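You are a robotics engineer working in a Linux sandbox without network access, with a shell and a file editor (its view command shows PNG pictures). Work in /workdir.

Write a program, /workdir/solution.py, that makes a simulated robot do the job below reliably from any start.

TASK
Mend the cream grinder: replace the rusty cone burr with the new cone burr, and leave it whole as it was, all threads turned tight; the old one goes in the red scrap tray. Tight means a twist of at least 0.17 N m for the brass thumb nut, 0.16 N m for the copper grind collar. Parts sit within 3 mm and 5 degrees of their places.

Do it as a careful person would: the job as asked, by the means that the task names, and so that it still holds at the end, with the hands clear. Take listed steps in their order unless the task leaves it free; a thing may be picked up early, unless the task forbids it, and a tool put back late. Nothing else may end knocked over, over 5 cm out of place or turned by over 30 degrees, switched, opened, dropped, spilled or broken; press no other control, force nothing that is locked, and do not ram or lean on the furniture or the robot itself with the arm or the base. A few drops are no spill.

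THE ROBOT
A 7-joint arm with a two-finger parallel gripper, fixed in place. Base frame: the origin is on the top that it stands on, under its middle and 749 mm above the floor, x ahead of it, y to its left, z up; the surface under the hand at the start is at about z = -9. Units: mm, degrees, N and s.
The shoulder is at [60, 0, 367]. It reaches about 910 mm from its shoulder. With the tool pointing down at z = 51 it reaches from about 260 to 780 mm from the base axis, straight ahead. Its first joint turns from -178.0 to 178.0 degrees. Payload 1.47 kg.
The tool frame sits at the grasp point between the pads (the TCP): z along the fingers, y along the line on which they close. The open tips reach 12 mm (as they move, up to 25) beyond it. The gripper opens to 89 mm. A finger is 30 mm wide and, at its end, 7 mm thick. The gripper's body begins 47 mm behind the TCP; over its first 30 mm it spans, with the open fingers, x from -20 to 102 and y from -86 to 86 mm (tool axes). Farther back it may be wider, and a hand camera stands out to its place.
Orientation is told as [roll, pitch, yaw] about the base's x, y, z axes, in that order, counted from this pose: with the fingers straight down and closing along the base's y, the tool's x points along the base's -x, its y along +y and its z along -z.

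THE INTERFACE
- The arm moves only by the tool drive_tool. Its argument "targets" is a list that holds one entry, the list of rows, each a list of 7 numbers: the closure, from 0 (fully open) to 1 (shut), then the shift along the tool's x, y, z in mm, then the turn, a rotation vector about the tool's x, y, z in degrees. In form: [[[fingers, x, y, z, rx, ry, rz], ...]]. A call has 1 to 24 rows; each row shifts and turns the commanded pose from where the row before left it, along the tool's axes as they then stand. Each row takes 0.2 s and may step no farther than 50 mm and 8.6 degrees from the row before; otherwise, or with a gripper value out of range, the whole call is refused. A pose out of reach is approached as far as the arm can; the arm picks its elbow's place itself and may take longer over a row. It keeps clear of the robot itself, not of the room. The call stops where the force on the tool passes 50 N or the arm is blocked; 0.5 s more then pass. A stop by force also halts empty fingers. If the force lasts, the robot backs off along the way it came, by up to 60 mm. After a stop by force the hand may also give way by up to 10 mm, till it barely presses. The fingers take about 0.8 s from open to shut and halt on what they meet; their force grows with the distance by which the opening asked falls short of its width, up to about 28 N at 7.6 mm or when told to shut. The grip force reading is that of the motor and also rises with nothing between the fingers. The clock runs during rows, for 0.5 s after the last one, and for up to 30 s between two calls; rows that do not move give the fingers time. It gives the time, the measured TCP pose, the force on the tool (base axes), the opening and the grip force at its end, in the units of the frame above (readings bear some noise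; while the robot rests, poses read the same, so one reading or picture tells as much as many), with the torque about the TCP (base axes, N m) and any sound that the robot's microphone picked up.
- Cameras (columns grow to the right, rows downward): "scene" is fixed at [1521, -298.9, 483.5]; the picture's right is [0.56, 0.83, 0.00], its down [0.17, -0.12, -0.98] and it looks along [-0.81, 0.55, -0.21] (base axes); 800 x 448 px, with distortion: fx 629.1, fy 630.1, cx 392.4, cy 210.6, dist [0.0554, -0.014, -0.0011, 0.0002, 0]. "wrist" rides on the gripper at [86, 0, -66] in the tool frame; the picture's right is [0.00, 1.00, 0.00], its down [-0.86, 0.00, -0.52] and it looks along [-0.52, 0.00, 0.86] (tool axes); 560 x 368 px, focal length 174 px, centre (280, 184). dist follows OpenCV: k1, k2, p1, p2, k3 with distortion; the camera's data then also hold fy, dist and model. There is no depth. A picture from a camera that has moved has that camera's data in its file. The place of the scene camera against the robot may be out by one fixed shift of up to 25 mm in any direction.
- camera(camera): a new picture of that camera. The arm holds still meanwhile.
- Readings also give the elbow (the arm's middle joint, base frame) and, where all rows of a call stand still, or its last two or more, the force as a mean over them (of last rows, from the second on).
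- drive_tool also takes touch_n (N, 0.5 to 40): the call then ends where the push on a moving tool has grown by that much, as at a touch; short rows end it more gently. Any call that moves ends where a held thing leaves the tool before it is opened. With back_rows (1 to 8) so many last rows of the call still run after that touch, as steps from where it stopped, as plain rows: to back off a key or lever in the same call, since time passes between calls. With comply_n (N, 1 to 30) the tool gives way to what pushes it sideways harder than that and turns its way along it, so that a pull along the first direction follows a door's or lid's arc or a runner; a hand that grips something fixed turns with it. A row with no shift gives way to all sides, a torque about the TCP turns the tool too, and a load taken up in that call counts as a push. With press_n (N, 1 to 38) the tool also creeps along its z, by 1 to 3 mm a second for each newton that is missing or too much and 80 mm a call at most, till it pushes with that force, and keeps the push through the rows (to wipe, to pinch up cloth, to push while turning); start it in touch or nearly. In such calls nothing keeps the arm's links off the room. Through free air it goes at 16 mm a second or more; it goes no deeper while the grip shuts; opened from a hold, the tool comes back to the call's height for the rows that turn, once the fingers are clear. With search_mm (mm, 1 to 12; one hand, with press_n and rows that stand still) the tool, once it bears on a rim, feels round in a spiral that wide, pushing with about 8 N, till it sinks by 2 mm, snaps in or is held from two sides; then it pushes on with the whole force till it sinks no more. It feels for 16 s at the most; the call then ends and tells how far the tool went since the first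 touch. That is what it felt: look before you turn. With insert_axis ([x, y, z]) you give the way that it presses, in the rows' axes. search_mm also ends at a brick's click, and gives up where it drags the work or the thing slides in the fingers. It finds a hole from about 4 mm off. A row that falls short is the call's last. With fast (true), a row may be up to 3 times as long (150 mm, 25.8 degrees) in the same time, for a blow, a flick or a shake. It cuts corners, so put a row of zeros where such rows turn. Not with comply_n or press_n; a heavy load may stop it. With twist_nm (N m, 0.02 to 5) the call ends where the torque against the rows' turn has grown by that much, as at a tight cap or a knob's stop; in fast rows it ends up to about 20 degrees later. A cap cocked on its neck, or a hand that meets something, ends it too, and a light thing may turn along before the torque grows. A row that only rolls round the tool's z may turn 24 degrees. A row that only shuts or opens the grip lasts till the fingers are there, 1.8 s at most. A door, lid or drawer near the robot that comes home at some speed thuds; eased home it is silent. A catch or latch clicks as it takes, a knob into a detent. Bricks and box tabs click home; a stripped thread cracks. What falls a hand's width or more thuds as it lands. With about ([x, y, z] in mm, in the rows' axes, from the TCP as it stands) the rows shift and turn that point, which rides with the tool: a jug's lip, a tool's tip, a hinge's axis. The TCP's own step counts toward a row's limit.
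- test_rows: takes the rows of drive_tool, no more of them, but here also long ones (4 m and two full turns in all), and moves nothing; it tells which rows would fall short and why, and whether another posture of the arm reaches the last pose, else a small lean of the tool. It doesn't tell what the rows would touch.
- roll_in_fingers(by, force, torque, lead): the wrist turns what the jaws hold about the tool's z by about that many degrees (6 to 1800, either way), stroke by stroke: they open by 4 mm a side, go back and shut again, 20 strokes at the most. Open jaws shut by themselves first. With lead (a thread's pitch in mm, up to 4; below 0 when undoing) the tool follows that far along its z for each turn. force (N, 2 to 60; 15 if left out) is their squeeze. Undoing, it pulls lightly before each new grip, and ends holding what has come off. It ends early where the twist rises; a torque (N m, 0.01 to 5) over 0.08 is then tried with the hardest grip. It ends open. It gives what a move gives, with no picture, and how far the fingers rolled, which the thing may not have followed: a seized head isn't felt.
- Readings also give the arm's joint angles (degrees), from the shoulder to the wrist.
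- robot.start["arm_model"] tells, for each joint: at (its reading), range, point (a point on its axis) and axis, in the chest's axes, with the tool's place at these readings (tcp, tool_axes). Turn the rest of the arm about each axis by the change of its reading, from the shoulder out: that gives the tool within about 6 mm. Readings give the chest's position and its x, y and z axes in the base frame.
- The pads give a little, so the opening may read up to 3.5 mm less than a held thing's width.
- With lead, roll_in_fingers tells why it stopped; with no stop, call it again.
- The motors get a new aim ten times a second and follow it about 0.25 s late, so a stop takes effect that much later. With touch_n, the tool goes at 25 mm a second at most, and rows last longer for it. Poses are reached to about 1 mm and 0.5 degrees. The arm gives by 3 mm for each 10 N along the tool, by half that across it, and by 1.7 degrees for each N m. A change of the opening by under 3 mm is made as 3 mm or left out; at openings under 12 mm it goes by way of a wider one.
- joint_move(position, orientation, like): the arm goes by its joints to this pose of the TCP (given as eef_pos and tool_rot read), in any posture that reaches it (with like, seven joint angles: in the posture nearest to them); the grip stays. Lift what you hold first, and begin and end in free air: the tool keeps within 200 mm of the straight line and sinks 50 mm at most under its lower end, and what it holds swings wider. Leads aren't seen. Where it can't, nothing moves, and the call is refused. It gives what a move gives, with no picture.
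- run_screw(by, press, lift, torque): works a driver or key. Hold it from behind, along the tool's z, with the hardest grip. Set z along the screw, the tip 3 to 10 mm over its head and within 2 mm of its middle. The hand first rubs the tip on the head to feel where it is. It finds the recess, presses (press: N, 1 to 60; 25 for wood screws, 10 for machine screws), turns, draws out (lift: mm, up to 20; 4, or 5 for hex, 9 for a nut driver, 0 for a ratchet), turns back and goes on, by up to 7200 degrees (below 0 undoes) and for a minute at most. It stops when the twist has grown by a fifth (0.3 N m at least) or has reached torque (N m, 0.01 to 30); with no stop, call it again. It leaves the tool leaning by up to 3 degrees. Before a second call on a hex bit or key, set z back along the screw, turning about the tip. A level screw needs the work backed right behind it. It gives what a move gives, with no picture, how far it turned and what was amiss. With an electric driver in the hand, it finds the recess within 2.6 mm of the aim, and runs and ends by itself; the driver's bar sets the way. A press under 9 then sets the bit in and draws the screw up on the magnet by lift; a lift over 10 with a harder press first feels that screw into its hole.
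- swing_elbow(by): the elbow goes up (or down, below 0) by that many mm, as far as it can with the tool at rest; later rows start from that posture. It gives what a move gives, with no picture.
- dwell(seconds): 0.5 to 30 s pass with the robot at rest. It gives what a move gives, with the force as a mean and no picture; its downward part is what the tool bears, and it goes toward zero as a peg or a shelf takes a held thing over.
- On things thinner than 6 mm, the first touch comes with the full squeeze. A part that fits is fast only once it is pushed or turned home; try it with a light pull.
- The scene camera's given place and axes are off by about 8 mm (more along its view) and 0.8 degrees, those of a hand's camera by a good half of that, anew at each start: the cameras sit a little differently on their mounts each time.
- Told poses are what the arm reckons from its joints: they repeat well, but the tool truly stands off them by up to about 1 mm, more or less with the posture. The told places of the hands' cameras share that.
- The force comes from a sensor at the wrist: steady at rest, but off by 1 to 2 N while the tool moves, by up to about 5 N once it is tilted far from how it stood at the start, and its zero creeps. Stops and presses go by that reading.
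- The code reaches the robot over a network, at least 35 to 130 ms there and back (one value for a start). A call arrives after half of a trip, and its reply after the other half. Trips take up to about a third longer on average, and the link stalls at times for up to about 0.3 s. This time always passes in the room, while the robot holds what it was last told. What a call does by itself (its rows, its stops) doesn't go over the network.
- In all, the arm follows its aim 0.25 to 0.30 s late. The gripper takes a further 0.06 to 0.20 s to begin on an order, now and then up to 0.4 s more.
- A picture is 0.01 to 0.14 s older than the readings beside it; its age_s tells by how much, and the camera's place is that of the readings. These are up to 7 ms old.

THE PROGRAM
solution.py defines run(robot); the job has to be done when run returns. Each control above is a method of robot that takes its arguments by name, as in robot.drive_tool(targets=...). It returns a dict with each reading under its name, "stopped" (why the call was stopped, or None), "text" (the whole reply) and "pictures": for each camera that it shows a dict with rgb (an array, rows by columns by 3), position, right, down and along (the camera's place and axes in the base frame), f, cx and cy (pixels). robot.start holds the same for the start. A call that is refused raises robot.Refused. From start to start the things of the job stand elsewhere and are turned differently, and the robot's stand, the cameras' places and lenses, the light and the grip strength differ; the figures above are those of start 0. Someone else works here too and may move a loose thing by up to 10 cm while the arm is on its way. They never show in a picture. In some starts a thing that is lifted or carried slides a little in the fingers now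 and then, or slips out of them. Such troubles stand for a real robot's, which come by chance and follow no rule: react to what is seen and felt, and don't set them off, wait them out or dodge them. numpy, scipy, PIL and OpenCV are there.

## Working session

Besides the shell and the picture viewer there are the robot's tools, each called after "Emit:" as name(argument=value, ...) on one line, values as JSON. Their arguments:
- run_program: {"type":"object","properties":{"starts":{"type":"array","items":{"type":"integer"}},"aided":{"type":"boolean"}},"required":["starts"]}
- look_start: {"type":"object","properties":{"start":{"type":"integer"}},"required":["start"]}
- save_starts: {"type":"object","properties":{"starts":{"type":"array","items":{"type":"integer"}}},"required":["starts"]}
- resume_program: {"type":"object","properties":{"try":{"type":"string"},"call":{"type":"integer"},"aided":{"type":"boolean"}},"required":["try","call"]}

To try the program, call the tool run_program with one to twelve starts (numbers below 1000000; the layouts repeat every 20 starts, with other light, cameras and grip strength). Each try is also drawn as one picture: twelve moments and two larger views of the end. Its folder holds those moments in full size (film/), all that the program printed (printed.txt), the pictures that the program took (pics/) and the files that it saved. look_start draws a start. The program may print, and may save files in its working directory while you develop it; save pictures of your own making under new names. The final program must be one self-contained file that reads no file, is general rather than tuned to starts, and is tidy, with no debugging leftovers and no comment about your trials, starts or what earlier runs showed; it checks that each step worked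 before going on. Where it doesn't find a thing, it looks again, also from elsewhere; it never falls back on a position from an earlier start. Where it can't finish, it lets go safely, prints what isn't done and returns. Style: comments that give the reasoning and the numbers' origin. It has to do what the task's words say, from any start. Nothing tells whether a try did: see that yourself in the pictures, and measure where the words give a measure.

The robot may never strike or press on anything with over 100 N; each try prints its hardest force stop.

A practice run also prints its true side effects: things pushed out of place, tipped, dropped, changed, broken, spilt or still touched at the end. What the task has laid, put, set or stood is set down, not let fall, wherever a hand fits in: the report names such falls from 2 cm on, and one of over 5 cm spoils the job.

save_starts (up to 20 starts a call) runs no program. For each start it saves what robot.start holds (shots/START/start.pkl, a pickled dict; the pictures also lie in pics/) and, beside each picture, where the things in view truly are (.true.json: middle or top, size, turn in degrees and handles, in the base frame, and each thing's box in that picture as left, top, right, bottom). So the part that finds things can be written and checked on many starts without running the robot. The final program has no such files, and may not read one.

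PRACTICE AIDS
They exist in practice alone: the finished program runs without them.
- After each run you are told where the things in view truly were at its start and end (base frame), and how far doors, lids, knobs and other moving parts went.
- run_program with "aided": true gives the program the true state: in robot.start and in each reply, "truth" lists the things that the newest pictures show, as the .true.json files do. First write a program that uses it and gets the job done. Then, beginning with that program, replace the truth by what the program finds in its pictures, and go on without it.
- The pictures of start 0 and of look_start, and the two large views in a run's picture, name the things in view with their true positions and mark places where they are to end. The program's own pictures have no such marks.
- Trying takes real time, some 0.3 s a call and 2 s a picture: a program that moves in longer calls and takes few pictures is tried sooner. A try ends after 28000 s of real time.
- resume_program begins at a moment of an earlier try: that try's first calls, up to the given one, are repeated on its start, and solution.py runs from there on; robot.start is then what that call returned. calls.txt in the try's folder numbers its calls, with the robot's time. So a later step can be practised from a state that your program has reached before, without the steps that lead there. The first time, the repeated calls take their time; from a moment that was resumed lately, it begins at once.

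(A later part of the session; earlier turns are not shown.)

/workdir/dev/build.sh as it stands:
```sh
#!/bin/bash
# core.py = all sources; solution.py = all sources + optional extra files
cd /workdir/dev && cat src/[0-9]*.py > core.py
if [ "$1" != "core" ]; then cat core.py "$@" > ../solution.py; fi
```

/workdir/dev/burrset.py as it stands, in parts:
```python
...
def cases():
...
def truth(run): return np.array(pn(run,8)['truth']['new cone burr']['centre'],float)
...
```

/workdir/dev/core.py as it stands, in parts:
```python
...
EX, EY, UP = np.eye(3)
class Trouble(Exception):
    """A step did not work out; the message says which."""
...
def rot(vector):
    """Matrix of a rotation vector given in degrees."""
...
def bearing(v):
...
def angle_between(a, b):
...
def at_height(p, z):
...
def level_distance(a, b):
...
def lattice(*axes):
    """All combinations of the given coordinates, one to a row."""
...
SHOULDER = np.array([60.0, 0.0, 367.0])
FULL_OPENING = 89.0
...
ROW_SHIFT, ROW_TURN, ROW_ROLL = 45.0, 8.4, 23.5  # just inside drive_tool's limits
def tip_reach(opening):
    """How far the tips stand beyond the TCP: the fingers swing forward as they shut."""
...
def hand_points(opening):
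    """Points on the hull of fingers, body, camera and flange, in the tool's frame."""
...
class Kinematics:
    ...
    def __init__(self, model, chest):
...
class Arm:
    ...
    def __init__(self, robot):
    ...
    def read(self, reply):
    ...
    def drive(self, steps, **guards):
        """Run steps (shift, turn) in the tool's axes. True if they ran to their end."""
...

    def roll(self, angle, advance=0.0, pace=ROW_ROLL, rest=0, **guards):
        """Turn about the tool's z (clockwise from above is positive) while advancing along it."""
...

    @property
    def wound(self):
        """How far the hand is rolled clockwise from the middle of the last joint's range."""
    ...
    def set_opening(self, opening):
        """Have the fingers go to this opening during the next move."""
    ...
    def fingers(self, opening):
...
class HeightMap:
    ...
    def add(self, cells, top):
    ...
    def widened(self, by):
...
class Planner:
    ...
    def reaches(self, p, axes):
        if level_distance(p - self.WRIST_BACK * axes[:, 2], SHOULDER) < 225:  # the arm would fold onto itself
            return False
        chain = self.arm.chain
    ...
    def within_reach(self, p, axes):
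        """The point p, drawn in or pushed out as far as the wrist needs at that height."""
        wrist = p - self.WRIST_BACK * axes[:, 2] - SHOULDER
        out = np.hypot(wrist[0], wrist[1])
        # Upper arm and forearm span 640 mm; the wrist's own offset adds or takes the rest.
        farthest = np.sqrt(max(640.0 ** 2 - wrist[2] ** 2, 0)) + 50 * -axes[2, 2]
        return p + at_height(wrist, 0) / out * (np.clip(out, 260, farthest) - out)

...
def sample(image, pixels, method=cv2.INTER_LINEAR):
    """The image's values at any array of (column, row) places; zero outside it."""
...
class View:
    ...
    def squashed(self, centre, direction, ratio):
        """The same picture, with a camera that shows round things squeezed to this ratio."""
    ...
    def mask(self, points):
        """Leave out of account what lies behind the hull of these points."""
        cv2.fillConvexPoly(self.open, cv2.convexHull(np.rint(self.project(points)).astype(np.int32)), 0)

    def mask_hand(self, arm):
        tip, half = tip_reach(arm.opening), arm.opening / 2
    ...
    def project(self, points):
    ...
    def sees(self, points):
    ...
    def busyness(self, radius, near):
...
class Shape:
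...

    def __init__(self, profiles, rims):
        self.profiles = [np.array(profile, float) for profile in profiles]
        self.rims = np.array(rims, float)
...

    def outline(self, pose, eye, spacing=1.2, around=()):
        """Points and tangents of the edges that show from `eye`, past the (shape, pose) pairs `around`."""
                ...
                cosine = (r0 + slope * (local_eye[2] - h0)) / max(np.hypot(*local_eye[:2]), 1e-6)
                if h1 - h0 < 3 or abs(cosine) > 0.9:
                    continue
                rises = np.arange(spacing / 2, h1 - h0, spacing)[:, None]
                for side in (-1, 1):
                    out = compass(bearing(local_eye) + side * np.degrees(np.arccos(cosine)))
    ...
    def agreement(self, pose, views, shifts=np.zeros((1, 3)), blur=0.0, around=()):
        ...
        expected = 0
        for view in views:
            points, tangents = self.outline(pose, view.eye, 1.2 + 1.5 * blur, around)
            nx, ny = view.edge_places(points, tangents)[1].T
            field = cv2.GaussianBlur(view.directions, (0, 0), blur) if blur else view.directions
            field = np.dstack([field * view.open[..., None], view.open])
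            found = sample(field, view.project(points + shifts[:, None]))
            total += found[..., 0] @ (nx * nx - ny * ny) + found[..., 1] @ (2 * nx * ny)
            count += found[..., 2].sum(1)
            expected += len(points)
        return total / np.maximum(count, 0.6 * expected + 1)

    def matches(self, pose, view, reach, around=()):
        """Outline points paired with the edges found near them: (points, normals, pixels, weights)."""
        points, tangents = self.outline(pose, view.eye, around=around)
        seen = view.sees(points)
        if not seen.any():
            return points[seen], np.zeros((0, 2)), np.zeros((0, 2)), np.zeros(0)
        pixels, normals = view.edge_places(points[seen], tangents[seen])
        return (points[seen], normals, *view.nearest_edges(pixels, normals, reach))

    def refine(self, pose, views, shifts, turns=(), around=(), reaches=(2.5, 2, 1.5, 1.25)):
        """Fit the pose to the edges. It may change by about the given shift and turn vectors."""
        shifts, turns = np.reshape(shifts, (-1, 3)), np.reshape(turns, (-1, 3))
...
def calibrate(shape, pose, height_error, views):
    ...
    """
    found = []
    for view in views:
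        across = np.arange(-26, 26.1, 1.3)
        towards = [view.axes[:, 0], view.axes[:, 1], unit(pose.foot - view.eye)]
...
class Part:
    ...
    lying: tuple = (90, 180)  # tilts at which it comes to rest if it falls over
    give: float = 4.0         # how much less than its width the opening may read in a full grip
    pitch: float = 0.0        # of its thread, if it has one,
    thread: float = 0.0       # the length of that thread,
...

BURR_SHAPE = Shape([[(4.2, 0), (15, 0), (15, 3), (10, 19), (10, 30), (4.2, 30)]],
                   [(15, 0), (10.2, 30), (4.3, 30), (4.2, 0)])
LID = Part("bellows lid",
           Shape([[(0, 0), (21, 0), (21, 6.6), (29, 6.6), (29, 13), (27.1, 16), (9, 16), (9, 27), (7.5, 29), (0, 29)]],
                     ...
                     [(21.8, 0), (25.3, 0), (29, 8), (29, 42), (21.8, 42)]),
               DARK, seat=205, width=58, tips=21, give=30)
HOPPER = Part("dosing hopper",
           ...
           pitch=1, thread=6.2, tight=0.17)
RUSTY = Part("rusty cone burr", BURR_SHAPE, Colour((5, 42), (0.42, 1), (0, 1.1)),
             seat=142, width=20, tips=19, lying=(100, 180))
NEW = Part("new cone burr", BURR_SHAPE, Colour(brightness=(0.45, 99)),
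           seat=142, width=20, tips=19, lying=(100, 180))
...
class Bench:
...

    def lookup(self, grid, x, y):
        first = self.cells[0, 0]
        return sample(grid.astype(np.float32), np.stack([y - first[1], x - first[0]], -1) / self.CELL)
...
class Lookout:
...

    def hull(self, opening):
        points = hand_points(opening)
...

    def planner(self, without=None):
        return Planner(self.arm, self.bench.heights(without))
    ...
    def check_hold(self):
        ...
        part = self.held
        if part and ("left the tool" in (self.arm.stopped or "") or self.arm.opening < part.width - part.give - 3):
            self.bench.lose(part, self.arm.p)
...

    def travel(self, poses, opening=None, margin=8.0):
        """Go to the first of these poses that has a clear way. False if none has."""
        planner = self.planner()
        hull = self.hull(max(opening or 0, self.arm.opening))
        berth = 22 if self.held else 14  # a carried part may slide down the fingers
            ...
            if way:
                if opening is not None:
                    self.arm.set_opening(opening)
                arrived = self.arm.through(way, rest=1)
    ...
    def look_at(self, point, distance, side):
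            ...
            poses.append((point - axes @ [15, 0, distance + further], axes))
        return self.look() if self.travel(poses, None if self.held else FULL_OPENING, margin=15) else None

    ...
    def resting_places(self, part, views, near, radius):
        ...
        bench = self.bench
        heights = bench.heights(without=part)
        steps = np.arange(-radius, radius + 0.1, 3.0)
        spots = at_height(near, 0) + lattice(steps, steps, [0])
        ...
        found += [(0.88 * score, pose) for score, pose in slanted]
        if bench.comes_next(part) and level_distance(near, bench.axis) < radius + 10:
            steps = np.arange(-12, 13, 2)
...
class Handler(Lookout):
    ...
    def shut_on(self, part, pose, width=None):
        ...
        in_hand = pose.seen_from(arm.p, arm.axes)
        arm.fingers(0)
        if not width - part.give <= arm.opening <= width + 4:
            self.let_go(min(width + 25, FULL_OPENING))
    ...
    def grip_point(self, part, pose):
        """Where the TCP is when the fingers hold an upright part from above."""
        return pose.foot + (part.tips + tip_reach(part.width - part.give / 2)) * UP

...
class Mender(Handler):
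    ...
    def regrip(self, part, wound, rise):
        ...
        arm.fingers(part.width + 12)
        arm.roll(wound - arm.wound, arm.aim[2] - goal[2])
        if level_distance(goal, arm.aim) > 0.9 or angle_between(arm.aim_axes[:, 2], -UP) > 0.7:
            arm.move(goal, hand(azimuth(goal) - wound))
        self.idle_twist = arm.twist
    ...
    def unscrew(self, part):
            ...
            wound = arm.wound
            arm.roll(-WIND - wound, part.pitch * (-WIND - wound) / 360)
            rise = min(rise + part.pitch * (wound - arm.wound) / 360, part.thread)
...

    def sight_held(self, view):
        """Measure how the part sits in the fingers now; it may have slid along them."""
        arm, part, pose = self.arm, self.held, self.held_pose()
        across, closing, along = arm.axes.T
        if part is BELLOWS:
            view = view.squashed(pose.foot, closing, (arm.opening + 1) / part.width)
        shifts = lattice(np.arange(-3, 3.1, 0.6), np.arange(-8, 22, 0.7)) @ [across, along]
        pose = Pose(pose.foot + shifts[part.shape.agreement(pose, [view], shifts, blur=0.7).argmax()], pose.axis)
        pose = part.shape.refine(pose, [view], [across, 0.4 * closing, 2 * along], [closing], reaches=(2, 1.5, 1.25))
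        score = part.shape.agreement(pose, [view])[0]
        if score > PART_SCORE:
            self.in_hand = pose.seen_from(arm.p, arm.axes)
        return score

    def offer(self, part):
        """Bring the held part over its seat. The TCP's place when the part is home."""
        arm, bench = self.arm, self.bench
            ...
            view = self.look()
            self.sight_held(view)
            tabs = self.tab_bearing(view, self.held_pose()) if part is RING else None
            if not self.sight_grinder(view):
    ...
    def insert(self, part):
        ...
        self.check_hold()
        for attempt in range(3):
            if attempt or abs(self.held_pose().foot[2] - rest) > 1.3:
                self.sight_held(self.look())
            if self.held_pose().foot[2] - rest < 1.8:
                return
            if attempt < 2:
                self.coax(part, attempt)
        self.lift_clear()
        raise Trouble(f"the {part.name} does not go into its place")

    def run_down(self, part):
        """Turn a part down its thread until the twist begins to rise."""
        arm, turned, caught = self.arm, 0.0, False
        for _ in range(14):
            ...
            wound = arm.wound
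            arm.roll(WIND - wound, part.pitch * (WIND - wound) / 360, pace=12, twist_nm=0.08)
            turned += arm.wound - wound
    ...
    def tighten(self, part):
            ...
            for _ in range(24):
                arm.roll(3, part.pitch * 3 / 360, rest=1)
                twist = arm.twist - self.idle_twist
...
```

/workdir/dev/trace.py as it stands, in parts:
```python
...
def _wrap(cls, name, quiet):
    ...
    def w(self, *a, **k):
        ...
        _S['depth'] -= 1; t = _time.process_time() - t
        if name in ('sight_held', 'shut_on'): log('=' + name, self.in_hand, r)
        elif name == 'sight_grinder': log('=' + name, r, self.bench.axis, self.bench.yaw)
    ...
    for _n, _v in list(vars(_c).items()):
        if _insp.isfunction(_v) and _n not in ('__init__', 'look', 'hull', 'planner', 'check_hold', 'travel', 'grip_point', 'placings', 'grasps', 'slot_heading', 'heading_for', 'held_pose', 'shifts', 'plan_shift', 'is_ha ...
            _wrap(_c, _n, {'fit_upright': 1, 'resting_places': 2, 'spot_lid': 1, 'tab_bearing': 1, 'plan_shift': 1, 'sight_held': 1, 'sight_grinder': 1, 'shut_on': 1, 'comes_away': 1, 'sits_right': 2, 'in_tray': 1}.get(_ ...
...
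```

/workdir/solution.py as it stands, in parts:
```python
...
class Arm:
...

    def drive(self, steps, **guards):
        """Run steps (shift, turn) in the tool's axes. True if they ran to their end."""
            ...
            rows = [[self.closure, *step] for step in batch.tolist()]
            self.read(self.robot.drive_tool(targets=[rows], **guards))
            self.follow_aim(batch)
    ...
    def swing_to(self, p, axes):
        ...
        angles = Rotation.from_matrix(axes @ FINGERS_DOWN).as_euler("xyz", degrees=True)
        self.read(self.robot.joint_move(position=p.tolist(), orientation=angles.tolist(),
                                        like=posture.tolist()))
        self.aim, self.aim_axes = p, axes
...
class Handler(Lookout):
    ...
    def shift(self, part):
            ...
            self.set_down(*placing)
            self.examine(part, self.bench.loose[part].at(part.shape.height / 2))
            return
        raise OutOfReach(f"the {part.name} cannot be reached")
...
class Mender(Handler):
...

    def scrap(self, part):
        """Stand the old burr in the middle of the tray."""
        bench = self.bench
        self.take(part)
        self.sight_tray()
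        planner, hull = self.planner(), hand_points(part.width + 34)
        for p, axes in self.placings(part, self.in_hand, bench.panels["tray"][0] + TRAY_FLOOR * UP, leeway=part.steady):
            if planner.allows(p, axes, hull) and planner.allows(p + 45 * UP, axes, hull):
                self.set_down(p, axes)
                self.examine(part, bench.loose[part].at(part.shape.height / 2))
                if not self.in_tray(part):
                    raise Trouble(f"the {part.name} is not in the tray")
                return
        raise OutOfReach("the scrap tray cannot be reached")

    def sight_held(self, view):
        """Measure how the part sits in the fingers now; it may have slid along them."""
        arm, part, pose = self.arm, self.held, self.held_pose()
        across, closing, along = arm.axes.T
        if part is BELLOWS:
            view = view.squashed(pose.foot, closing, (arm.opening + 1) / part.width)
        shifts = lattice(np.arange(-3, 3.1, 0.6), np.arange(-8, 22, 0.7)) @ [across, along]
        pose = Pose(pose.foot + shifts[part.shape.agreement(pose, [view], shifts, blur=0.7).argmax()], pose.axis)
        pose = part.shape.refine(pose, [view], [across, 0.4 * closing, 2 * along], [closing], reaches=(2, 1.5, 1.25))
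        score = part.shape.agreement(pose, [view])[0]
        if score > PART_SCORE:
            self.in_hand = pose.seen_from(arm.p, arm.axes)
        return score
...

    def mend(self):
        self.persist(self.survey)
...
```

View /workdir/v/s.png

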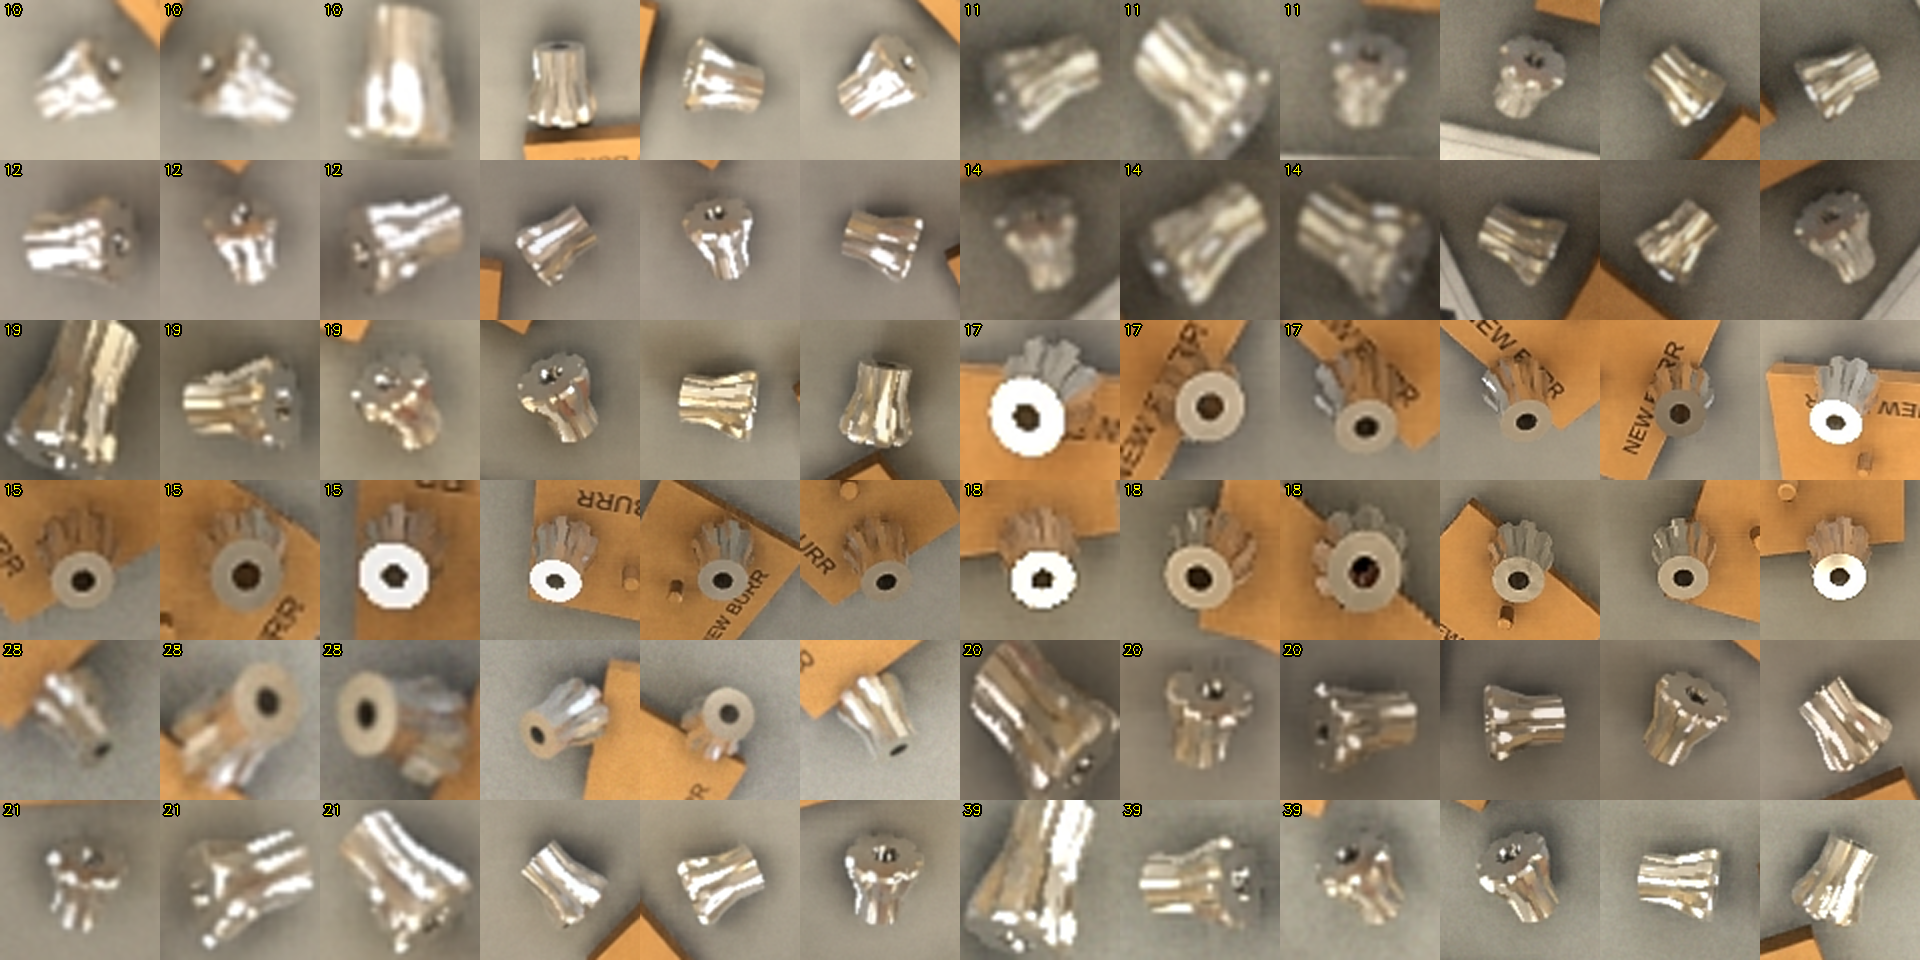

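```bash
cd /workdir/dev; rm -rf src_v2; cp -r src src_v2; cat > e1.py <<'E'
from ed import *
sub('''    def mask_hand(self, arm):''','''    def drop_long_edges(self, length, near):
        """Forget straight edges longer than `length` mm (at the point `near`): no small part has them."""
        least = length * self.picture["f"] / np.linalg.norm(near - self.eye)
        lines = cv2.createLineSegmentDetector().detect(self.rgb[..., 0].astype(np.uint8))[0]
        for start, end in np.rint(() if lines is None else lines).astype(int).reshape(-1, 2, 2):
            if np.linalg.norm(end - start) > least:
                cv2.line(self.directions, start.tolist(), end.tolist(), (0, 0), 3)

    def mask_hand(self, arm):''')
sub('''    def __init__(self, profiles, rims):
        self.profiles''','''    def __init__(self, profiles, rims, fluted=False):
        self.fluted = fluted
        self.profiles''')
sub('''    def outline(self, pose, eye, spacing=1.2, around=()):''','''    def outline(self, pose, eye, spacing=1.2, around=(), flutes=False):''')
sub('''                if h1 - h0 < 3 or abs(cosine) > 0.9:
                    continue
                for side in (-1, 1):''','''                if h1 - h0 < 3 or abs(cosine) > 0.9:
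                    continue
                # Flutes show as streaks anywhere between the two silhouettes.
                for side in np.linspace(-1, 1, 7 if flutes else 2):''')
sub('''self.outline(pose, view.eye, 1.2 + 1.5 * blur, around)''','''self.outline(pose, view.eye, 1.2 + 1.5 * blur, around, self.fluted)''')
sub('''[(15, 0), (10.2, 30), (4.3, 30), (4.2, 0)])''','''[(15, 0), (10.2, 30), (4.3, 30), (4.2, 0)], fluted=True)''')
sub('''    found = []
    for _, pose in sorted(guesses, key=lambda guess: -guess[0])[:10]:
''','''    chosen, found = [], []
    for _, pose in sorted(guesses, key=lambda guess: -guess[0]):
        if len(chosen) < 12 and sum(level_distance(pose.foot, other.foot) < 30 for other in chosen) < 4:
            chosen.append(pose)
    for pose in chosen:
''')
span('''        heights = bench.heights(without=part)
        steps = np.arange(-radius''','''        if bench.comes_next(part) and''','''        for view in views:
            view.drop_long_edges(part.shape.height + 25, near)
            if "leaflet" in bench.panels:
                view.mask(bench.leaflet_points(view))
        heights = bench.heights(without=part)
        steps = np.arange(-radius, radius + 0.1, 3.0)
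        spots = at_height(near, 0) + lattice(steps, steps, [0])
        spots[:, 2] = heights.lookup(heights.widened(4), spots)
        # A part that leans has its lower end below the step that it leans on.
        lowest = heights.lookup(ndimage.minimum_filter(heights.top, 7), spots)
        leaning = np.column_stack([spots[:, :2], lowest])[heights.lookup(heights.widened(28), spots) - lowest > 4]

        def promising(places):
            middles = places + part.shape.height / 2 * UP
            busy = np.min([sample(view.busyness(part.shape.radius, near), view.project(middles)) + ~view.sees(middles)
                           for view in views], 0)
            return places[(busy > 0.05) & (busy < 1) & (places[:, 2] < bench.z + 190)]

        found = search_part(part, views, bench.grey, promising(np.vstack([spots, leaning])), (0, *part.lying))
        slanted = search_part(part, views, bench.grey, promising(leaning[leaning[:, 2] < bench.z + 15]), (30, 60))
        found += [(0.88 * score, pose) for score, pose in slanted]
''')
sub('''    def lookup(self, grid, x, y):
        first''','''    def leaflet_points(self, view):
        """Points that span as much of the leaflet as lies in front of this camera."""
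        origin, yaw = self.panels["leaflet"]
        points = LEAFLET_PANEL[0] + lattice(*[np.linspace(-1, 1, 15)] * 2) @ LEAFLET_PANEL[1:]
        points = origin + points @ rot(UP * yaw).T
        return points[(points - view.eye) @ view.axes[:, 2] > 10]

    def lookup(self, grid, x, y):
        first''')
sub('''        cv2.fillConvexPoly(self.open, cv2.convexHull(np.rint(self.project(points)).astype(np.int32)), 0)''','''        if len(points):
            cv2.fillConvexPoly(self.open, cv2.convexHull(np.rint(self.project(points)).astype(np.int32)), 0)''')
E
python e1.py && ./build.sh core; cat > t_burr.py <<'E'
from burrset import *
import sys,time
from multiprocessing import Pool
def one(c):
    run,far,near=c; j=job_at(run,8); t=truth(run); out=run[4:].ljust(8); ims=[]
    for ns,ctr,rad in ((far,j.bench.panels['card'][0],150),(near,t+[4,-3,0],24)):
        if not ns: continue
        vs=[V(pn(run,n)) for n in ns]; t0=time.process_time(); r=j.resting_places(NEW,vs,ctr,rad)
        good=[(s,p) for s,p in r if np.linalg.norm(p.at(15)-t)<5]; mid=[(s,p) for s,p in r if 5<=np.linalg.norm(p.at(15)-t)<20 or np.linalg.norm(p.at(15)-t)<5 and good and angle_between(p.axis,good[0][1].axis)>15]; bad=[(s,p) for s,p in r if np.linalg.norm(p.at(15)-t)>=20]
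        f=lambda L:f'{L[0][0]:.2f} {np.round(L[0][1].at(15)-t).astype(int)} t{L[0][1].tilt:.0f}@{bearing(L[0][1].axis):.0f}'.ljust(30) if L else '-'.ljust(30)
        out+=f' | {f(good)} near {mid[0][0] if mid else 0:.2f} bad {f(bad) if rad>50 else f(bad)[:4]} {time.process_time()-t0:.0f}s'
    return out
if __name__=='__main__':
    cv2.setNumThreads(1)
    with Pool(2) as p:
        for o in p.imap(one,cases()): print(o,flush=True)
E
OMP_NUM_THREADS=1 python t_burr.py
```

```text
start10  | 0.37 [-2 -1  2] t94@-107       near 0.00 bad 0.40 [ 33 191  28] t108@-106   19s | 0.44 [ 0 -1  1] t98@-100       near 0.18 bad -    1s
start11  | 0.42 [-1  0  0] t100@74        near 0.00 bad 0.35 [-135   64    1] t106@-92 19s | 0.50 [-1  0  0] t101@73        near 0.18 bad -    1s
start12  | -                              near 0.00 bad 0.38 [130 144  24] t100@-103   20s | 0.46 [ 0 -1  1] t100@-143      near 0.23 bad 0.13 3s
start14  | 0.43 [0 0 0] t99@-69           near 0.00 bad 0.35 [67 -7 20] t99@47         19s | 0.50 [0 0 0] t100@-71          near 0.22 bad 0.06 3s
start19  | 0.29 [-1 -1  0] t98@136        near 0.00 bad 0.29 [-31  83   0] t97@16      10s | 0.44 [-1  0  1] t102@134       near 0.17 bad 0.09 2s
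start17  | 0.57 [1 0 1] t4@-170           near 0.26 bad 0.32 [111 140   2] t107@-164   21s | 0.48 [0 0 0] t2@168            near 0.17 bad 0.28 4s
start15  | 0.54 [0 0 0] t1@176            near 0.26 bad 0.34 [ 31 169 -13] t107@-144   21s | 0.50 [0 0 0] t1@-128           near 0.16 bad 0.25 4s
start18  | 0.59 [ 0 -1  2] t1@-104        near 0.26 bad 0.34 [99 52  6] t60@24         20s | 0.63 [ 0 -1  1] t0@-103        near 0.23 bad 0.19 3s
start28  | -                              near 0.00 bad 0.29 [ 81 118  39] t104@-128   25s | -                              near 0.22 bad 0.18 3s
start20  | -                              near 0.00 bad 0.34 [212 125   8] t108@-85    25s | 0.39 [-1  0  0] t99@-163       near 0.18 bad -    1s
start21  | -                              near 0.00 bad 0.35 [-171  135    2] t103@-76 27s | 0.44 [ 0 -1  1] t103@-36       near 0.18 bad 0.14 1s
start39  | -                              near 0.00 bad 0.31 [-60  80  -1] t90@-160    13s | 0.34 [-1  0 -1] t98@132        near 0.15 bad 0.10 2s
start8   | -                              near 0.00 bad 0.32 [ 68 103  11] t103@-128   25s | -                              near 0.16 bad 0.21 3s
start0   | -                              near 0.00 bad 0.36 [ 42 112  22] t106@-94    24s
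start1   | -                              near 0.00 bad 0.36 [-75 164  24] t100@177    25s
start2   | 0.61 [1 1 1] t0@62             near 0.41 bad 0.41 [108  36   6] t100@100    29s | 0.58 [1 0 1] t0@37             near 0.20 bad 0.22 3s
start3   | 0.55 [0 1 0] t1@-57            near 0.37 bad 0.33 [-34 115  -7] t104@-87    22s | 0.56 [0 1 1] t0@-63            near 0.18 bad 0.19 3s
start5   | 0.63 [ 0 -1  0] t1@96          near 0.33 bad 0.29 [ 55 122 -14] t99@-109    18s | 0.57 [0 0 0] t1@7              near 0.21 bad 0.22 3s
start6   | 0.59 [0 0 1] t1@-90            near 0.37 bad 0.33 [171  46 -13] t102@148    27s | 0.53 [0 0 1] t2@29             near 0.21 bad 0.14 4s
start7   | 0.45 [1 1 0] t3@-106           near 0.30 bad 0.35 [-116  146  -14] t103@-101 26s | 0.43 [1 0 0] t1@161            near 0.17 bad 0.20 3sTraceback (most recent call last):
  File "/workdir/dev/e1.py", line 16, in <module>
    sub('''                if h1 - h0 < 3 or abs(cosine) > 0.9:
    ~~~^^^^^^^^^^^^^^^^^^^^^^^^^^^^^^^^^^^^^^^^^^^^^^^^^^^^^^^^
                        continue
                        ^^^^^^^^
    ...<2 lines>...
                    # Flutes show as streaks anywhere between the two silhouettes.
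                    ^^^^^^^^^^^^^^^^^^^^^^^^^^^^^^^^^^^^^^^^^^^^^^^^^^^^^^^^^^^^^^
                    for side in np.linspace(-1, 1, 7 if flutes else 2):''')
                    ^^^^^^^^^^^^^^^^^^^^^^^^^^^^^^^^^^^^^^^^^^^^^^^^^^^^^^^
  File "/workdir/dev/ed.py", line 4, in sub
    assert len(hits)==1 and open(hits[0]).read().count(old)==count,(hits,old[:70])
           ^^^^^^^^^^^^^^^^^^^^^^^^^^^^^^^^^^^^^^^^^^^^^^^^^^^^^^^
AssertionError: ([], '                if h1 - h0 < 3 or abs(cosine) > 0.9:\n                 ')
```

```bash
cd /workdir/dev; cp src_v2/* src/; python - <<'E'
s=open('e1.py').read()
s=s.replace("""sub('''                if h1 - h0 < 3 or abs(cosine) > 0.9:
                    continue
                for side in (-1, 1):''','''                if h1 - h0 < 3 or abs(cosine) > 0.9:
                    continue
                # Flutes show as streaks anywhere between the two silhouettes.
                for side in np.linspace(-1, 1, 7 if flutes else 2):''')""","""sub('''                for side in (-1, 1):
                    out =''','''                # Flutes show as streaks anywhere between the two silhouettes.
                for side in np.linspace(-1, 1, 7 if flutes else 2):
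                    out =''')""")
open('e1.py','w').write(s)
E
python e1.py && ./build.sh core && OMP_NUM_THREADS=1 python t_burr.py
```

```text
start10  | 0.30 [-2 -1  2] t94@-107       near 0.16 bad 0.15 [-12  42   1] t98@159     18s | 0.33 [ 0 -1  1] t98@-100       near 0.17 bad 0.07 2s
start11  | 0.35 [-1  0  0] t100@74        near 0.23 bad 0.11 [ -76 -102   -1] t100@162 21s | 0.41 [-1  0  0] t101@73        near 0.18 bad 0.06 3s
start12  | 0.24 [ 1 -1  1] t96@-141       near 0.18 bad 0.12 [ 27 196 129] t174@-96    14s | 0.32 [ 0 -1  1] t100@-143      near 0.16 bad 0.07 3s
start14  | 0.36 [0 0 0] t99@-69           near 0.14 bad 0.14 [-35 102   0] t96@6       22s | 0.34 [1 0 0] t101@-69          near 0.15 bad 0.06 4s
start19  | 0.25 [-1 -1  0] t98@136        near 0.12 bad 0.12 [  83 -105    1] t94@-177 13s | 0.35 [-1  0  1] t102@133       near 0.14 bad 0.08 2s
start17  | 0.44 [0 0 1] t2@-162           near 0.20 bad 0.16 [ -8  23 -16] t106@127    19s | 0.38 [0 0 0] t2@168            near 0.14 bad 0.14 5s
start15  | 0.39 [0 0 0] t1@176            near 0.29 bad 0.13 [-38  -5 -15] t105@118    21s | 0.36 [0 0 0] t1@-128           near 0.14 bad 0.10 4s
start18  | 0.45 [ 0 -1  2] t1@-104        near 0.30 bad 0.13 [-33 -72 -13] t102@121    18s | 0.47 [ 0 -1  1] t0@-103        near 0.15 bad 0.15 5s
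start28  | 0.24 [0 0 1] t29@-37           near 0.20 bad 0.13 [-189  133  138] t177@109 26s | 0.30 [1 0 0] t31@-42           near 0.22 bad 0.16 4s
start20  | 0.23 [ 0 -1  1] t104@-161      near 0.10 bad 0.13 [109 -48   0] t94@174     20s | 0.33 [-1  0  0] t99@-166       near 0.21 bad 0.07 3s
start21  | 0.20 [ 0 -1  1] t94@-37        near 0.11 bad 0.13 [-232   80    3] t102@1   24s | 0.36 [ 0 -1  1] t103@-36       near 0.19 bad 0.08 2s
start39  | 0.22 [-1  0 -2] t102@135       near 0.12 bad 0.13 [  83 -105    1] t99@-175 22s | 0.28 [-1  0 -1] t100@134       near 0.13 bad 0.06 2s
start8   | 0.26 [-1  0  0] t30@-40        near 0.17 bad 0.21 [17 26 -7] t100@57        23s | 0.31 [0 1 0] t30@-43           near 0.18 bad 0.09 4s
start0   | 0.25 [-1 -1  1] t104@-161      near 0.13 bad 0.12 [-63 -47  -1] t101@1      22s
start1   | 0.26 [-1 -1  1] t104@-38       near 0.14 bad 0.14 [-83   1   1] t102@145    28s
start2   | 0.46 [1 1 1] t0@62             near 0.33 bad 0.18 [-135  114  -14] t108@161 28s | 0.41 [1 0 1] t0@37             near 0.18 bad 0.11 5s
start3   | 0.40 [0 1 0] t1@-58            near 0.28 bad 0.16 [ -9  38 -13] t107@-88    25s | 0.42 [0 1 1] t0@-63            near 0.13 bad 0.10 4s
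start5   | 0.48 [ 0 -1  0] t1@96          near 0.26 bad 0.14 [-119  -80  -12] t99@89   29s | 0.43 [0 0 0] t2@-3             near 0.17 bad 0.11 5s
start6   | 0.42 [0 0 1] t1@-90            near 0.27 bad 0.12 [-113  -91   99] t102@-72 28s | 0.39 [0 0 1] t2@29             near 0.17 bad 0.05 5s
start7   | 0.33 [1 1 0] t3@-106           near 0.22 bad 0.13 [ 28  32 -13] t110@-109   24s | 0.31 [1 0 0] t1@161            near 0.13 bad 0.14 4s
```

```bash
cd /workdir/dev; cat > e2.py <<'E'
from ed import *
sub('''        return total / np.maximum(count, 0.6 * expected + 1)''','''        # Streaks cover only some of a fluted surface, so less is asked of it.
        return (1.5 if self.fluted else 1) * total / np.maximum(count, 0.6 * expected + 1)''')
span('BURR_SHAPE = Shape(','LID = Part(','''BURR_FORM = ([[(4.2, 0), (15, 0), (15, 3), (10, 19), (10, 30), (4.2, 30)]],
             [(15, 0), (10.2, 30), (4.3, 30), (4.2, 0)])
''')
sub('"rusty cone burr", BURR_SHAPE,','"rusty cone burr", Shape(*BURR_FORM),')
sub('"new cone burr", BURR_SHAPE,','"new cone burr", Shape(*BURR_FORM, fluted=True),')
sub('''    give: float = 4.0         # how much less than its width the opening may read in a full grip
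''','''    squash: float = 0.0       # how far it is squeezed, if it is too soft for the full grip
''')
sub('tips=21, give=30)','tips=21, squash=5)')
sub('''self.arm.opening < part.width - part.give - 3):''','''self.arm.opening < part.width - part.squash - 7):''')
sub('''        arm.fingers(0)
        if not width - part.give <= arm.opening <= width + 4:''','''        arm.fingers(width - part.squash if part.squash else 0)
        if abs(arm.opening + part.squash - width) > 4:''')
sub('tip_reach(part.width - part.give / 2)','tip_reach(part.width - 2)')
span('    def hull(self, opening):','    def planner(self','''    def hull(self, opening=None):
        """Points on the hand and its load, with the fingers anywhere on their way to this opening."""
        if self.held:
            return np.vstack([hand_points(self.arm.opening), self.held.shape.surface(self.in_hand)])
        return np.vstack([hand_points(each) for each in set(np.linspace(self.arm.opening, opening, 3).round())])

''')
sub('''    def travel(self, poses, opening=None, margin=8.0):
        """Go to the first of these poses that has a clear way. False if none has."""
        planner = self.planner()
        hull = self.hull(max(opening or 0, self.arm.opening))''','''    def travel(self, poses, opening=FULL_OPENING, margin=8.0):
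        """Go to the first of these poses that has a clear way; empty fingers go to `opening`. False if none has."""
        planner, hull = self.planner(), self.hull(opening)''')
sub('def hull(self, opening=None):','def hull(self, opening):')
sub('''                if opening is not None:
                    self.arm.set_opening(opening)''','''                if not self.held:
                    self.arm.set_opening(opening)''')
sub('self.travel(poses, None if self.held else FULL_OPENING, margin=15)','self.travel(poses, margin=15)')
sub('''        if level_distance(p - self.WRIST_BACK * axes[:, 2], SHOULDER) < 225:  # the arm would fold onto itself
''','''        wrist = p - self.WRIST_BACK * axes[:, 2] - SHOULDER
        if np.linalg.norm(wrist) < 260 or np.linalg.norm(wrist[:2]) < 225:  # the arm would fold onto itself
''')
sub('np.clip(out, 260, farthest)','np.clip(out, 270, farthest)')
sub('''        arm.roll(wound - arm.wound, arm.aim[2] - goal[2])
        if level_distance(goal, arm.aim) > 0.9 or angle_between(arm.aim_axes[:, 2], -UP) > 0.7:
''','''        arm.roll(wound - arm.wound, sink=arm.aim[2] - goal[2])
        if level_distance(goal, arm.aim) > 0.9 or angle_between(arm.aim_axes[:, 2], -UP) > 0.7:
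''')
span('    def roll(self, angle, advance','    @property\n    def wound','''    def roll(self, angle, pitch=0.0, sink=0.0, pace=ROW_ROLL, rest=0, **guards):
        """Turn about the tool's z (clockwise from above is positive), following a thread of this pitch."""
        count = int(abs(angle) / pace) + 1
        step = np.array([0, 0, pitch / 360, 0, 0, 1]) * angle / count
        first = [np.array([0, 0, sink, 0, 0, 0])] if sink else []
        return self.drive(first + [step] * count + [np.zeros(6)] * rest, **guards)

''')
sub('arm.roll(-WIND - wound, part.pitch * (-WIND - wound) / 360)','arm.roll(-WIND - wound, part.pitch)')
sub('arm.roll(WIND - wound, part.pitch * (WIND - wound) / 360, pace=12','arm.roll(WIND - wound, part.pitch, pace=12')
sub('arm.roll(3, part.pitch * 3 / 360, rest=1)','arm.roll(3, part.pitch, rest=1)')
span('    def sight_held(self, view):','    def offer(self','''    def sight_held(self, view):
        """How far the part has slid along the fingers, as the picture shows it."""
        arm, part, pose = self.arm, self.held, self.held_pose()
        _, closing, along = arm.axes.T
        if part.squash:
            view = view.squashed(pose.foot, closing, (arm.opening + 1) / part.width)
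        slides = np.arange(-12, 22, 0.25)
        scores = part.shape.agreement(pose, [view], slides[:, None] * along, blur=0.7)
        self.last_held = scores.max()
        return slides[scores.argmax()] if scores.max() > 0.7 * PART_SCORE else 0.0

    def allow_for_slide(self, slide):
        if abs(slide) > 1.4:  # less than that is within the camera's error
            self.in_hand = Pose(self.in_hand.foot + slide * UP, self.in_hand.axis)

''')
sub('''            self.sight_held(view)
            tabs''','''            self.allow_for_slide(self.sight_held(view))
            tabs''')
span('''        for attempt in range(3):
            if attempt or abs(''','    def run_down','''        for attempt in range(3):
            if attempt or abs(self.held_pose().foot[2] - rest) > 1.3:
                self.allow_for_slide(self.sight_held(self.look()))
            if self.held_pose().foot[2] - rest < 2.2:  # whatever it can catch on is at least 3 mm higher
                return
            if attempt < 2:
                self.coax(part, attempt)
        # It may sit askew in the fingers by now, so it is stood down to be taken afresh.
        self.lift_clear()
        self.park()
        raise Trouble(f"the {part.name} does not go into its place")

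''')
E
python e2.py; sed -i "s/if name in ('sight_held', 'shut_on'): log('=' + name, self.in_hand, r)/if name in ('sight_held', 'shut_on'): log('=' + name, self.in_hand, r, self.last_held if r is not None else self.arm.squeeze)/; s/'let_go', 'lift_clear')/'let_go', 'lift_clear', 'allow_for_slide')/" trace.py; ./build.sh core; cat > t_held2.py <<'E'
from data import *
from core import *
import collections,re
G=collections.defaultdict(list)
for d in sorted(glob.glob('/workdir/runs/01[24]_start*')):
    j=None; seen=set()
    for f in sorted(glob.glob(d+'/p*_offer.pkl')+glob.glob(d+'/p*_park.pkl')):
        P=load(f)
        if not P['held'] or (P['held'],f[-9:]) in seen: continue
        seen.add((P['held'],f[-9:]))
        j=Mender.__new__(Mender); j.arm=types.SimpleNamespace(p=P['p'],axes=P['R'],opening=P['opening']); j.held=PARTS[P['held']]; j.in_hand=Pose(*P['in_hand'])
        s=j.sight_held(V(P)); t=P['truth'][P['held']]['centre'][2]-j.held.shape.height/2
        G[P['held']].append(f"{s:.1f}({j.held_pose().foot[2]-t:.0f}){j.last_held*10:.0f}")
for k,v in G.items(): print(k,' '.join(v))
E
python t_held2.py
```

```text
bellows lid 1.0(-0)6 2.5(1)5 1.0(-0)6 -0.2(-0)5 -0.5(-1)6 -0.2(-1)6 0.2(0)6 4.5(6)5 0.2(-0)5 0.5(0)5 0.5(0)5 0.8(0)5 0.5(0)5 0.8(-1)6 0.8(0)5 -1.0(0)5 0.8(-0)5 -0.8(-0)6 -1.2(-1)5 -1.0(-0)5
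bellows 2.0(2)6 2.2(2)7 1.0(1)6 8.8(8)7 5.0(5)6 1.8(2)6 0.8(1)5 0.2(0)7 2.0(2)6 1.5(2)6 2.5(2)6 2.2(2)7 2.0(1)6 2.0(1)6 2.0(2)5 2.8(3)6 1.5(2)5 2.0(1)6 0.8(1)5 2.5(3)6 2.8(2)7 2.2(2)5
dosing hopper 0.0(-0)5 0.5(-0)5 1.0(1)4 0.5(0)6 -0.8(-1)5 0.2(-1)5 0.5(0)5 0.0(1)6 0.2(-0)5 0.8(1)5 0.5(0)5 0.2(-0)6 -0.2(-0)4 -0.2(-0)5 0.5(0)5 0.5(0)5 -0.2(-0)4 0.2(0)5 0.0(-0)5 0.0(-0)4 0.2(0)5
copper grind collar 0.2(0)6 0.8(0)5 1.5(1)6 0.2(1)5 0.2(0)6 0.0(-0)6 0.2(0)6 -0.2(1)5 0.0(-0)6 0.2(1)5 -0.8(-0)6 0.2(1)5 0.2(-1)5 0.0(0)5 0.0(0)6 0.0(-0)5 1.0(0)6 0.2(0)5 0.0(-0)6 0.0(-1)5
ring burr 2.5(2)5 0.5(-1)6 0.5(0)6 0.5(0)5 0.5(0)6 0.0(-1)5 0.0(1)5 0.5(1)5 0.5(1)5 0.2(1)6 -0.5(0)6 -0.8(1)4 -0.2(0)5 -0.2(-0)5 0.5(0)5 0.0(-0)6 -0.8(0)4 -0.5(0)4 0.2(0)6 0.8(-0)5 -0.2(-0)5
brass thumb nut 1.0(1)4 1.2(0)6 1.8(1)5 -0.8(0)6 0.2(0)6 -0.2(-1)5 -1.0(0)6 0.2(0)6 0.5(0)5 -0.2(1)6 0.5(-1)5 -0.8(1)5 -0.8(-1)6 0.2(0)6 0.0(0)5 0.5(1)5 0.5(0)4 0.8(1)6 -0.8(1)6 0.8(0)5 0.0(0)6
new cone burr 0.0(-0)5 -0.5(0)5 -0.5(0)5 0.0(1)4 -0.2(1)5 -0.5(1)4 -0.2(-0)4 -0.5(-1)6 -0.5(1)5 0.0(0)5 0.0(1)4
```

```bash
cd /workdir/dev; cat > e3.py <<'E'
from ed import *
sub('''            self.read(self.robot.drive_tool(targets=[rows], **guards))''','''            self.order(self.robot.drive_tool, targets=[rows], **guards)''')
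sub('''        self.read(self.robot.joint_move(position=p.tolist(), orientation=angles.tolist(),
                                        like=posture.tolist()))''','''        self.order(self.robot.joint_move, position=p.tolist(), orientation=angles.tolist(), like=posture.tolist())''')
sub('''    def drive(self, steps, **guards):''','''    def order(self, control, **arguments):
        try:
            self.read(control(**arguments))
        except self.robot.Refused as refusal:
            raise Trouble(f"a move was refused ({refusal})") from refusal

    def drive(self, steps, **guards):''')
span('    def scrap(self, part):','    def sight_held','''    def scrap(self, part):
        """Stand the old burr in the middle of the tray."""
        bench = self.bench
        if part in bench.lost:
            self.find(part)
        if self.in_tray(part):
            return
        self.take(part)
        self.sight_tray()
        planner, hull = self.planner(), hand_points(part.width + 34)
        middle = bench.panels["tray"][0] + TRAY_FLOOR * UP
        for p, axes in self.placings(part, self.in_hand, middle, leeway=part.steady):
            if planner.allows(p, axes, hull) and planner.allows(p + 45 * UP, axes, hull):
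                self.set_down(p, axes)
                self.examine(part, bench.loose[part].at(part.shape.height / 2))
                if not self.in_tray(part):
                    raise Trouble(f"the {part.name} is not in the tray")
                return
        raise OutOfReach("the scrap tray cannot be reached")

    def check_scrap(self, part):
        """See that the old burr is still in the tray, and put it back if it is not."""
        self.sight_tray()
        self.examine(part, self.bench.loose[part].at(part.shape.height / 2))
        self.scrap(part)

''')
span('    def mend(self):',None,'''    def fetch(self, part):
        """Find the spare and stand it in easy reach."""
        if part not in self.bench.lost:
            self.bench.lose(part, self.bench.panels.get("card", [self.bench.axis])[0])
        self.make_handy(part)

    def withdraw(self):
        """Put down whatever is in the fingers, and lift the hand clear."""
        arm = self.arm
        if self.held:
            try:
                self.park()
            except Trouble:
                if self.held:  # whatever is under it will have to do
                    self.lower(at_height(arm.aim, self.bench.z), 40)
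                    self.let_go(FULL_OPENING)
        if self.bench:
            self.travel([(at_height(self.bench.axis, self.OVERHEAD), hand(azimuth(self.bench.axis)))])

    def mend(self):
        """Work through the repair as far as it goes. What is left undone, in words."""
        steps = [("find the grinder and the scrap tray", self.survey),
                 ("find the {}", self.fetch, NEW),  # before anything is taken apart
                 *[("take off the {}", self.take_off, part) for part in reversed(COVERING)],
                 ("put the {} in the scrap tray", self.scrap, RUSTY),
                 *[("fit the {}", self.fit, part) for part in (NEW, *COVERING)],
                 ("see that the {} is still in the tray", self.check_scrap, RUSTY)]
        try:
            while steps:
                self.persist(*steps[0][1:])
                del steps[0]
        except Trouble as trouble:
            print(f"Giving up: {trouble}.")
        undone = [words.format(*(each.name for each in part)) for words, _, *part in steps]
        try:
            self.persist(self.withdraw)
        except Trouble:
            undone.append("lift the hand clear")
        return undone


def run(robot):
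    undone = Mender(robot).mend()
    print(f"Not done: {'; '.join(undone)}." if undone else "The grinder is mended.")
''')
sub('''        self.examine(part, self.bench.loose[part].at(part.shape.height / 2))
        self.scrap(part)''','''        if part in self.bench.loose:
            self.examine(part, self.bench.loose[part].at(part.shape.height / 2))
        self.scrap(part)''')
sub('''        """Find the spare and stand it in easy reach."""
        if part not in self.bench.lost:''','''        """Find the spare and stand it in easy reach."""
        if self.held:
            self.park()
        if part not in self.bench.lost and part not in self.bench.loose:''')
E
python e3.py; cat > x_test.py <<'E'


_hf = Mender.heading_for
Mender.heading_for = lambda self, part, turning: _hf(self, part, turning) + (90 if turning > 0 and part in (LID, BELLOWS, HOPPER) else 0)
_tg = Mender.tighten
def _tighten(self, part):
    r = _tg(self, part)
    self.regrip(part, 20, 0)
    for _ in range(16): self.arm.roll(-3, part.pitch, rest=1)
    return _tg(self, part)
Mender.tighten = _tighten
E
./build.sh trace.py x_test.py; python -c "import ast;ast.parse(open('../solution.py').read())"
```

```text
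(no output)
```

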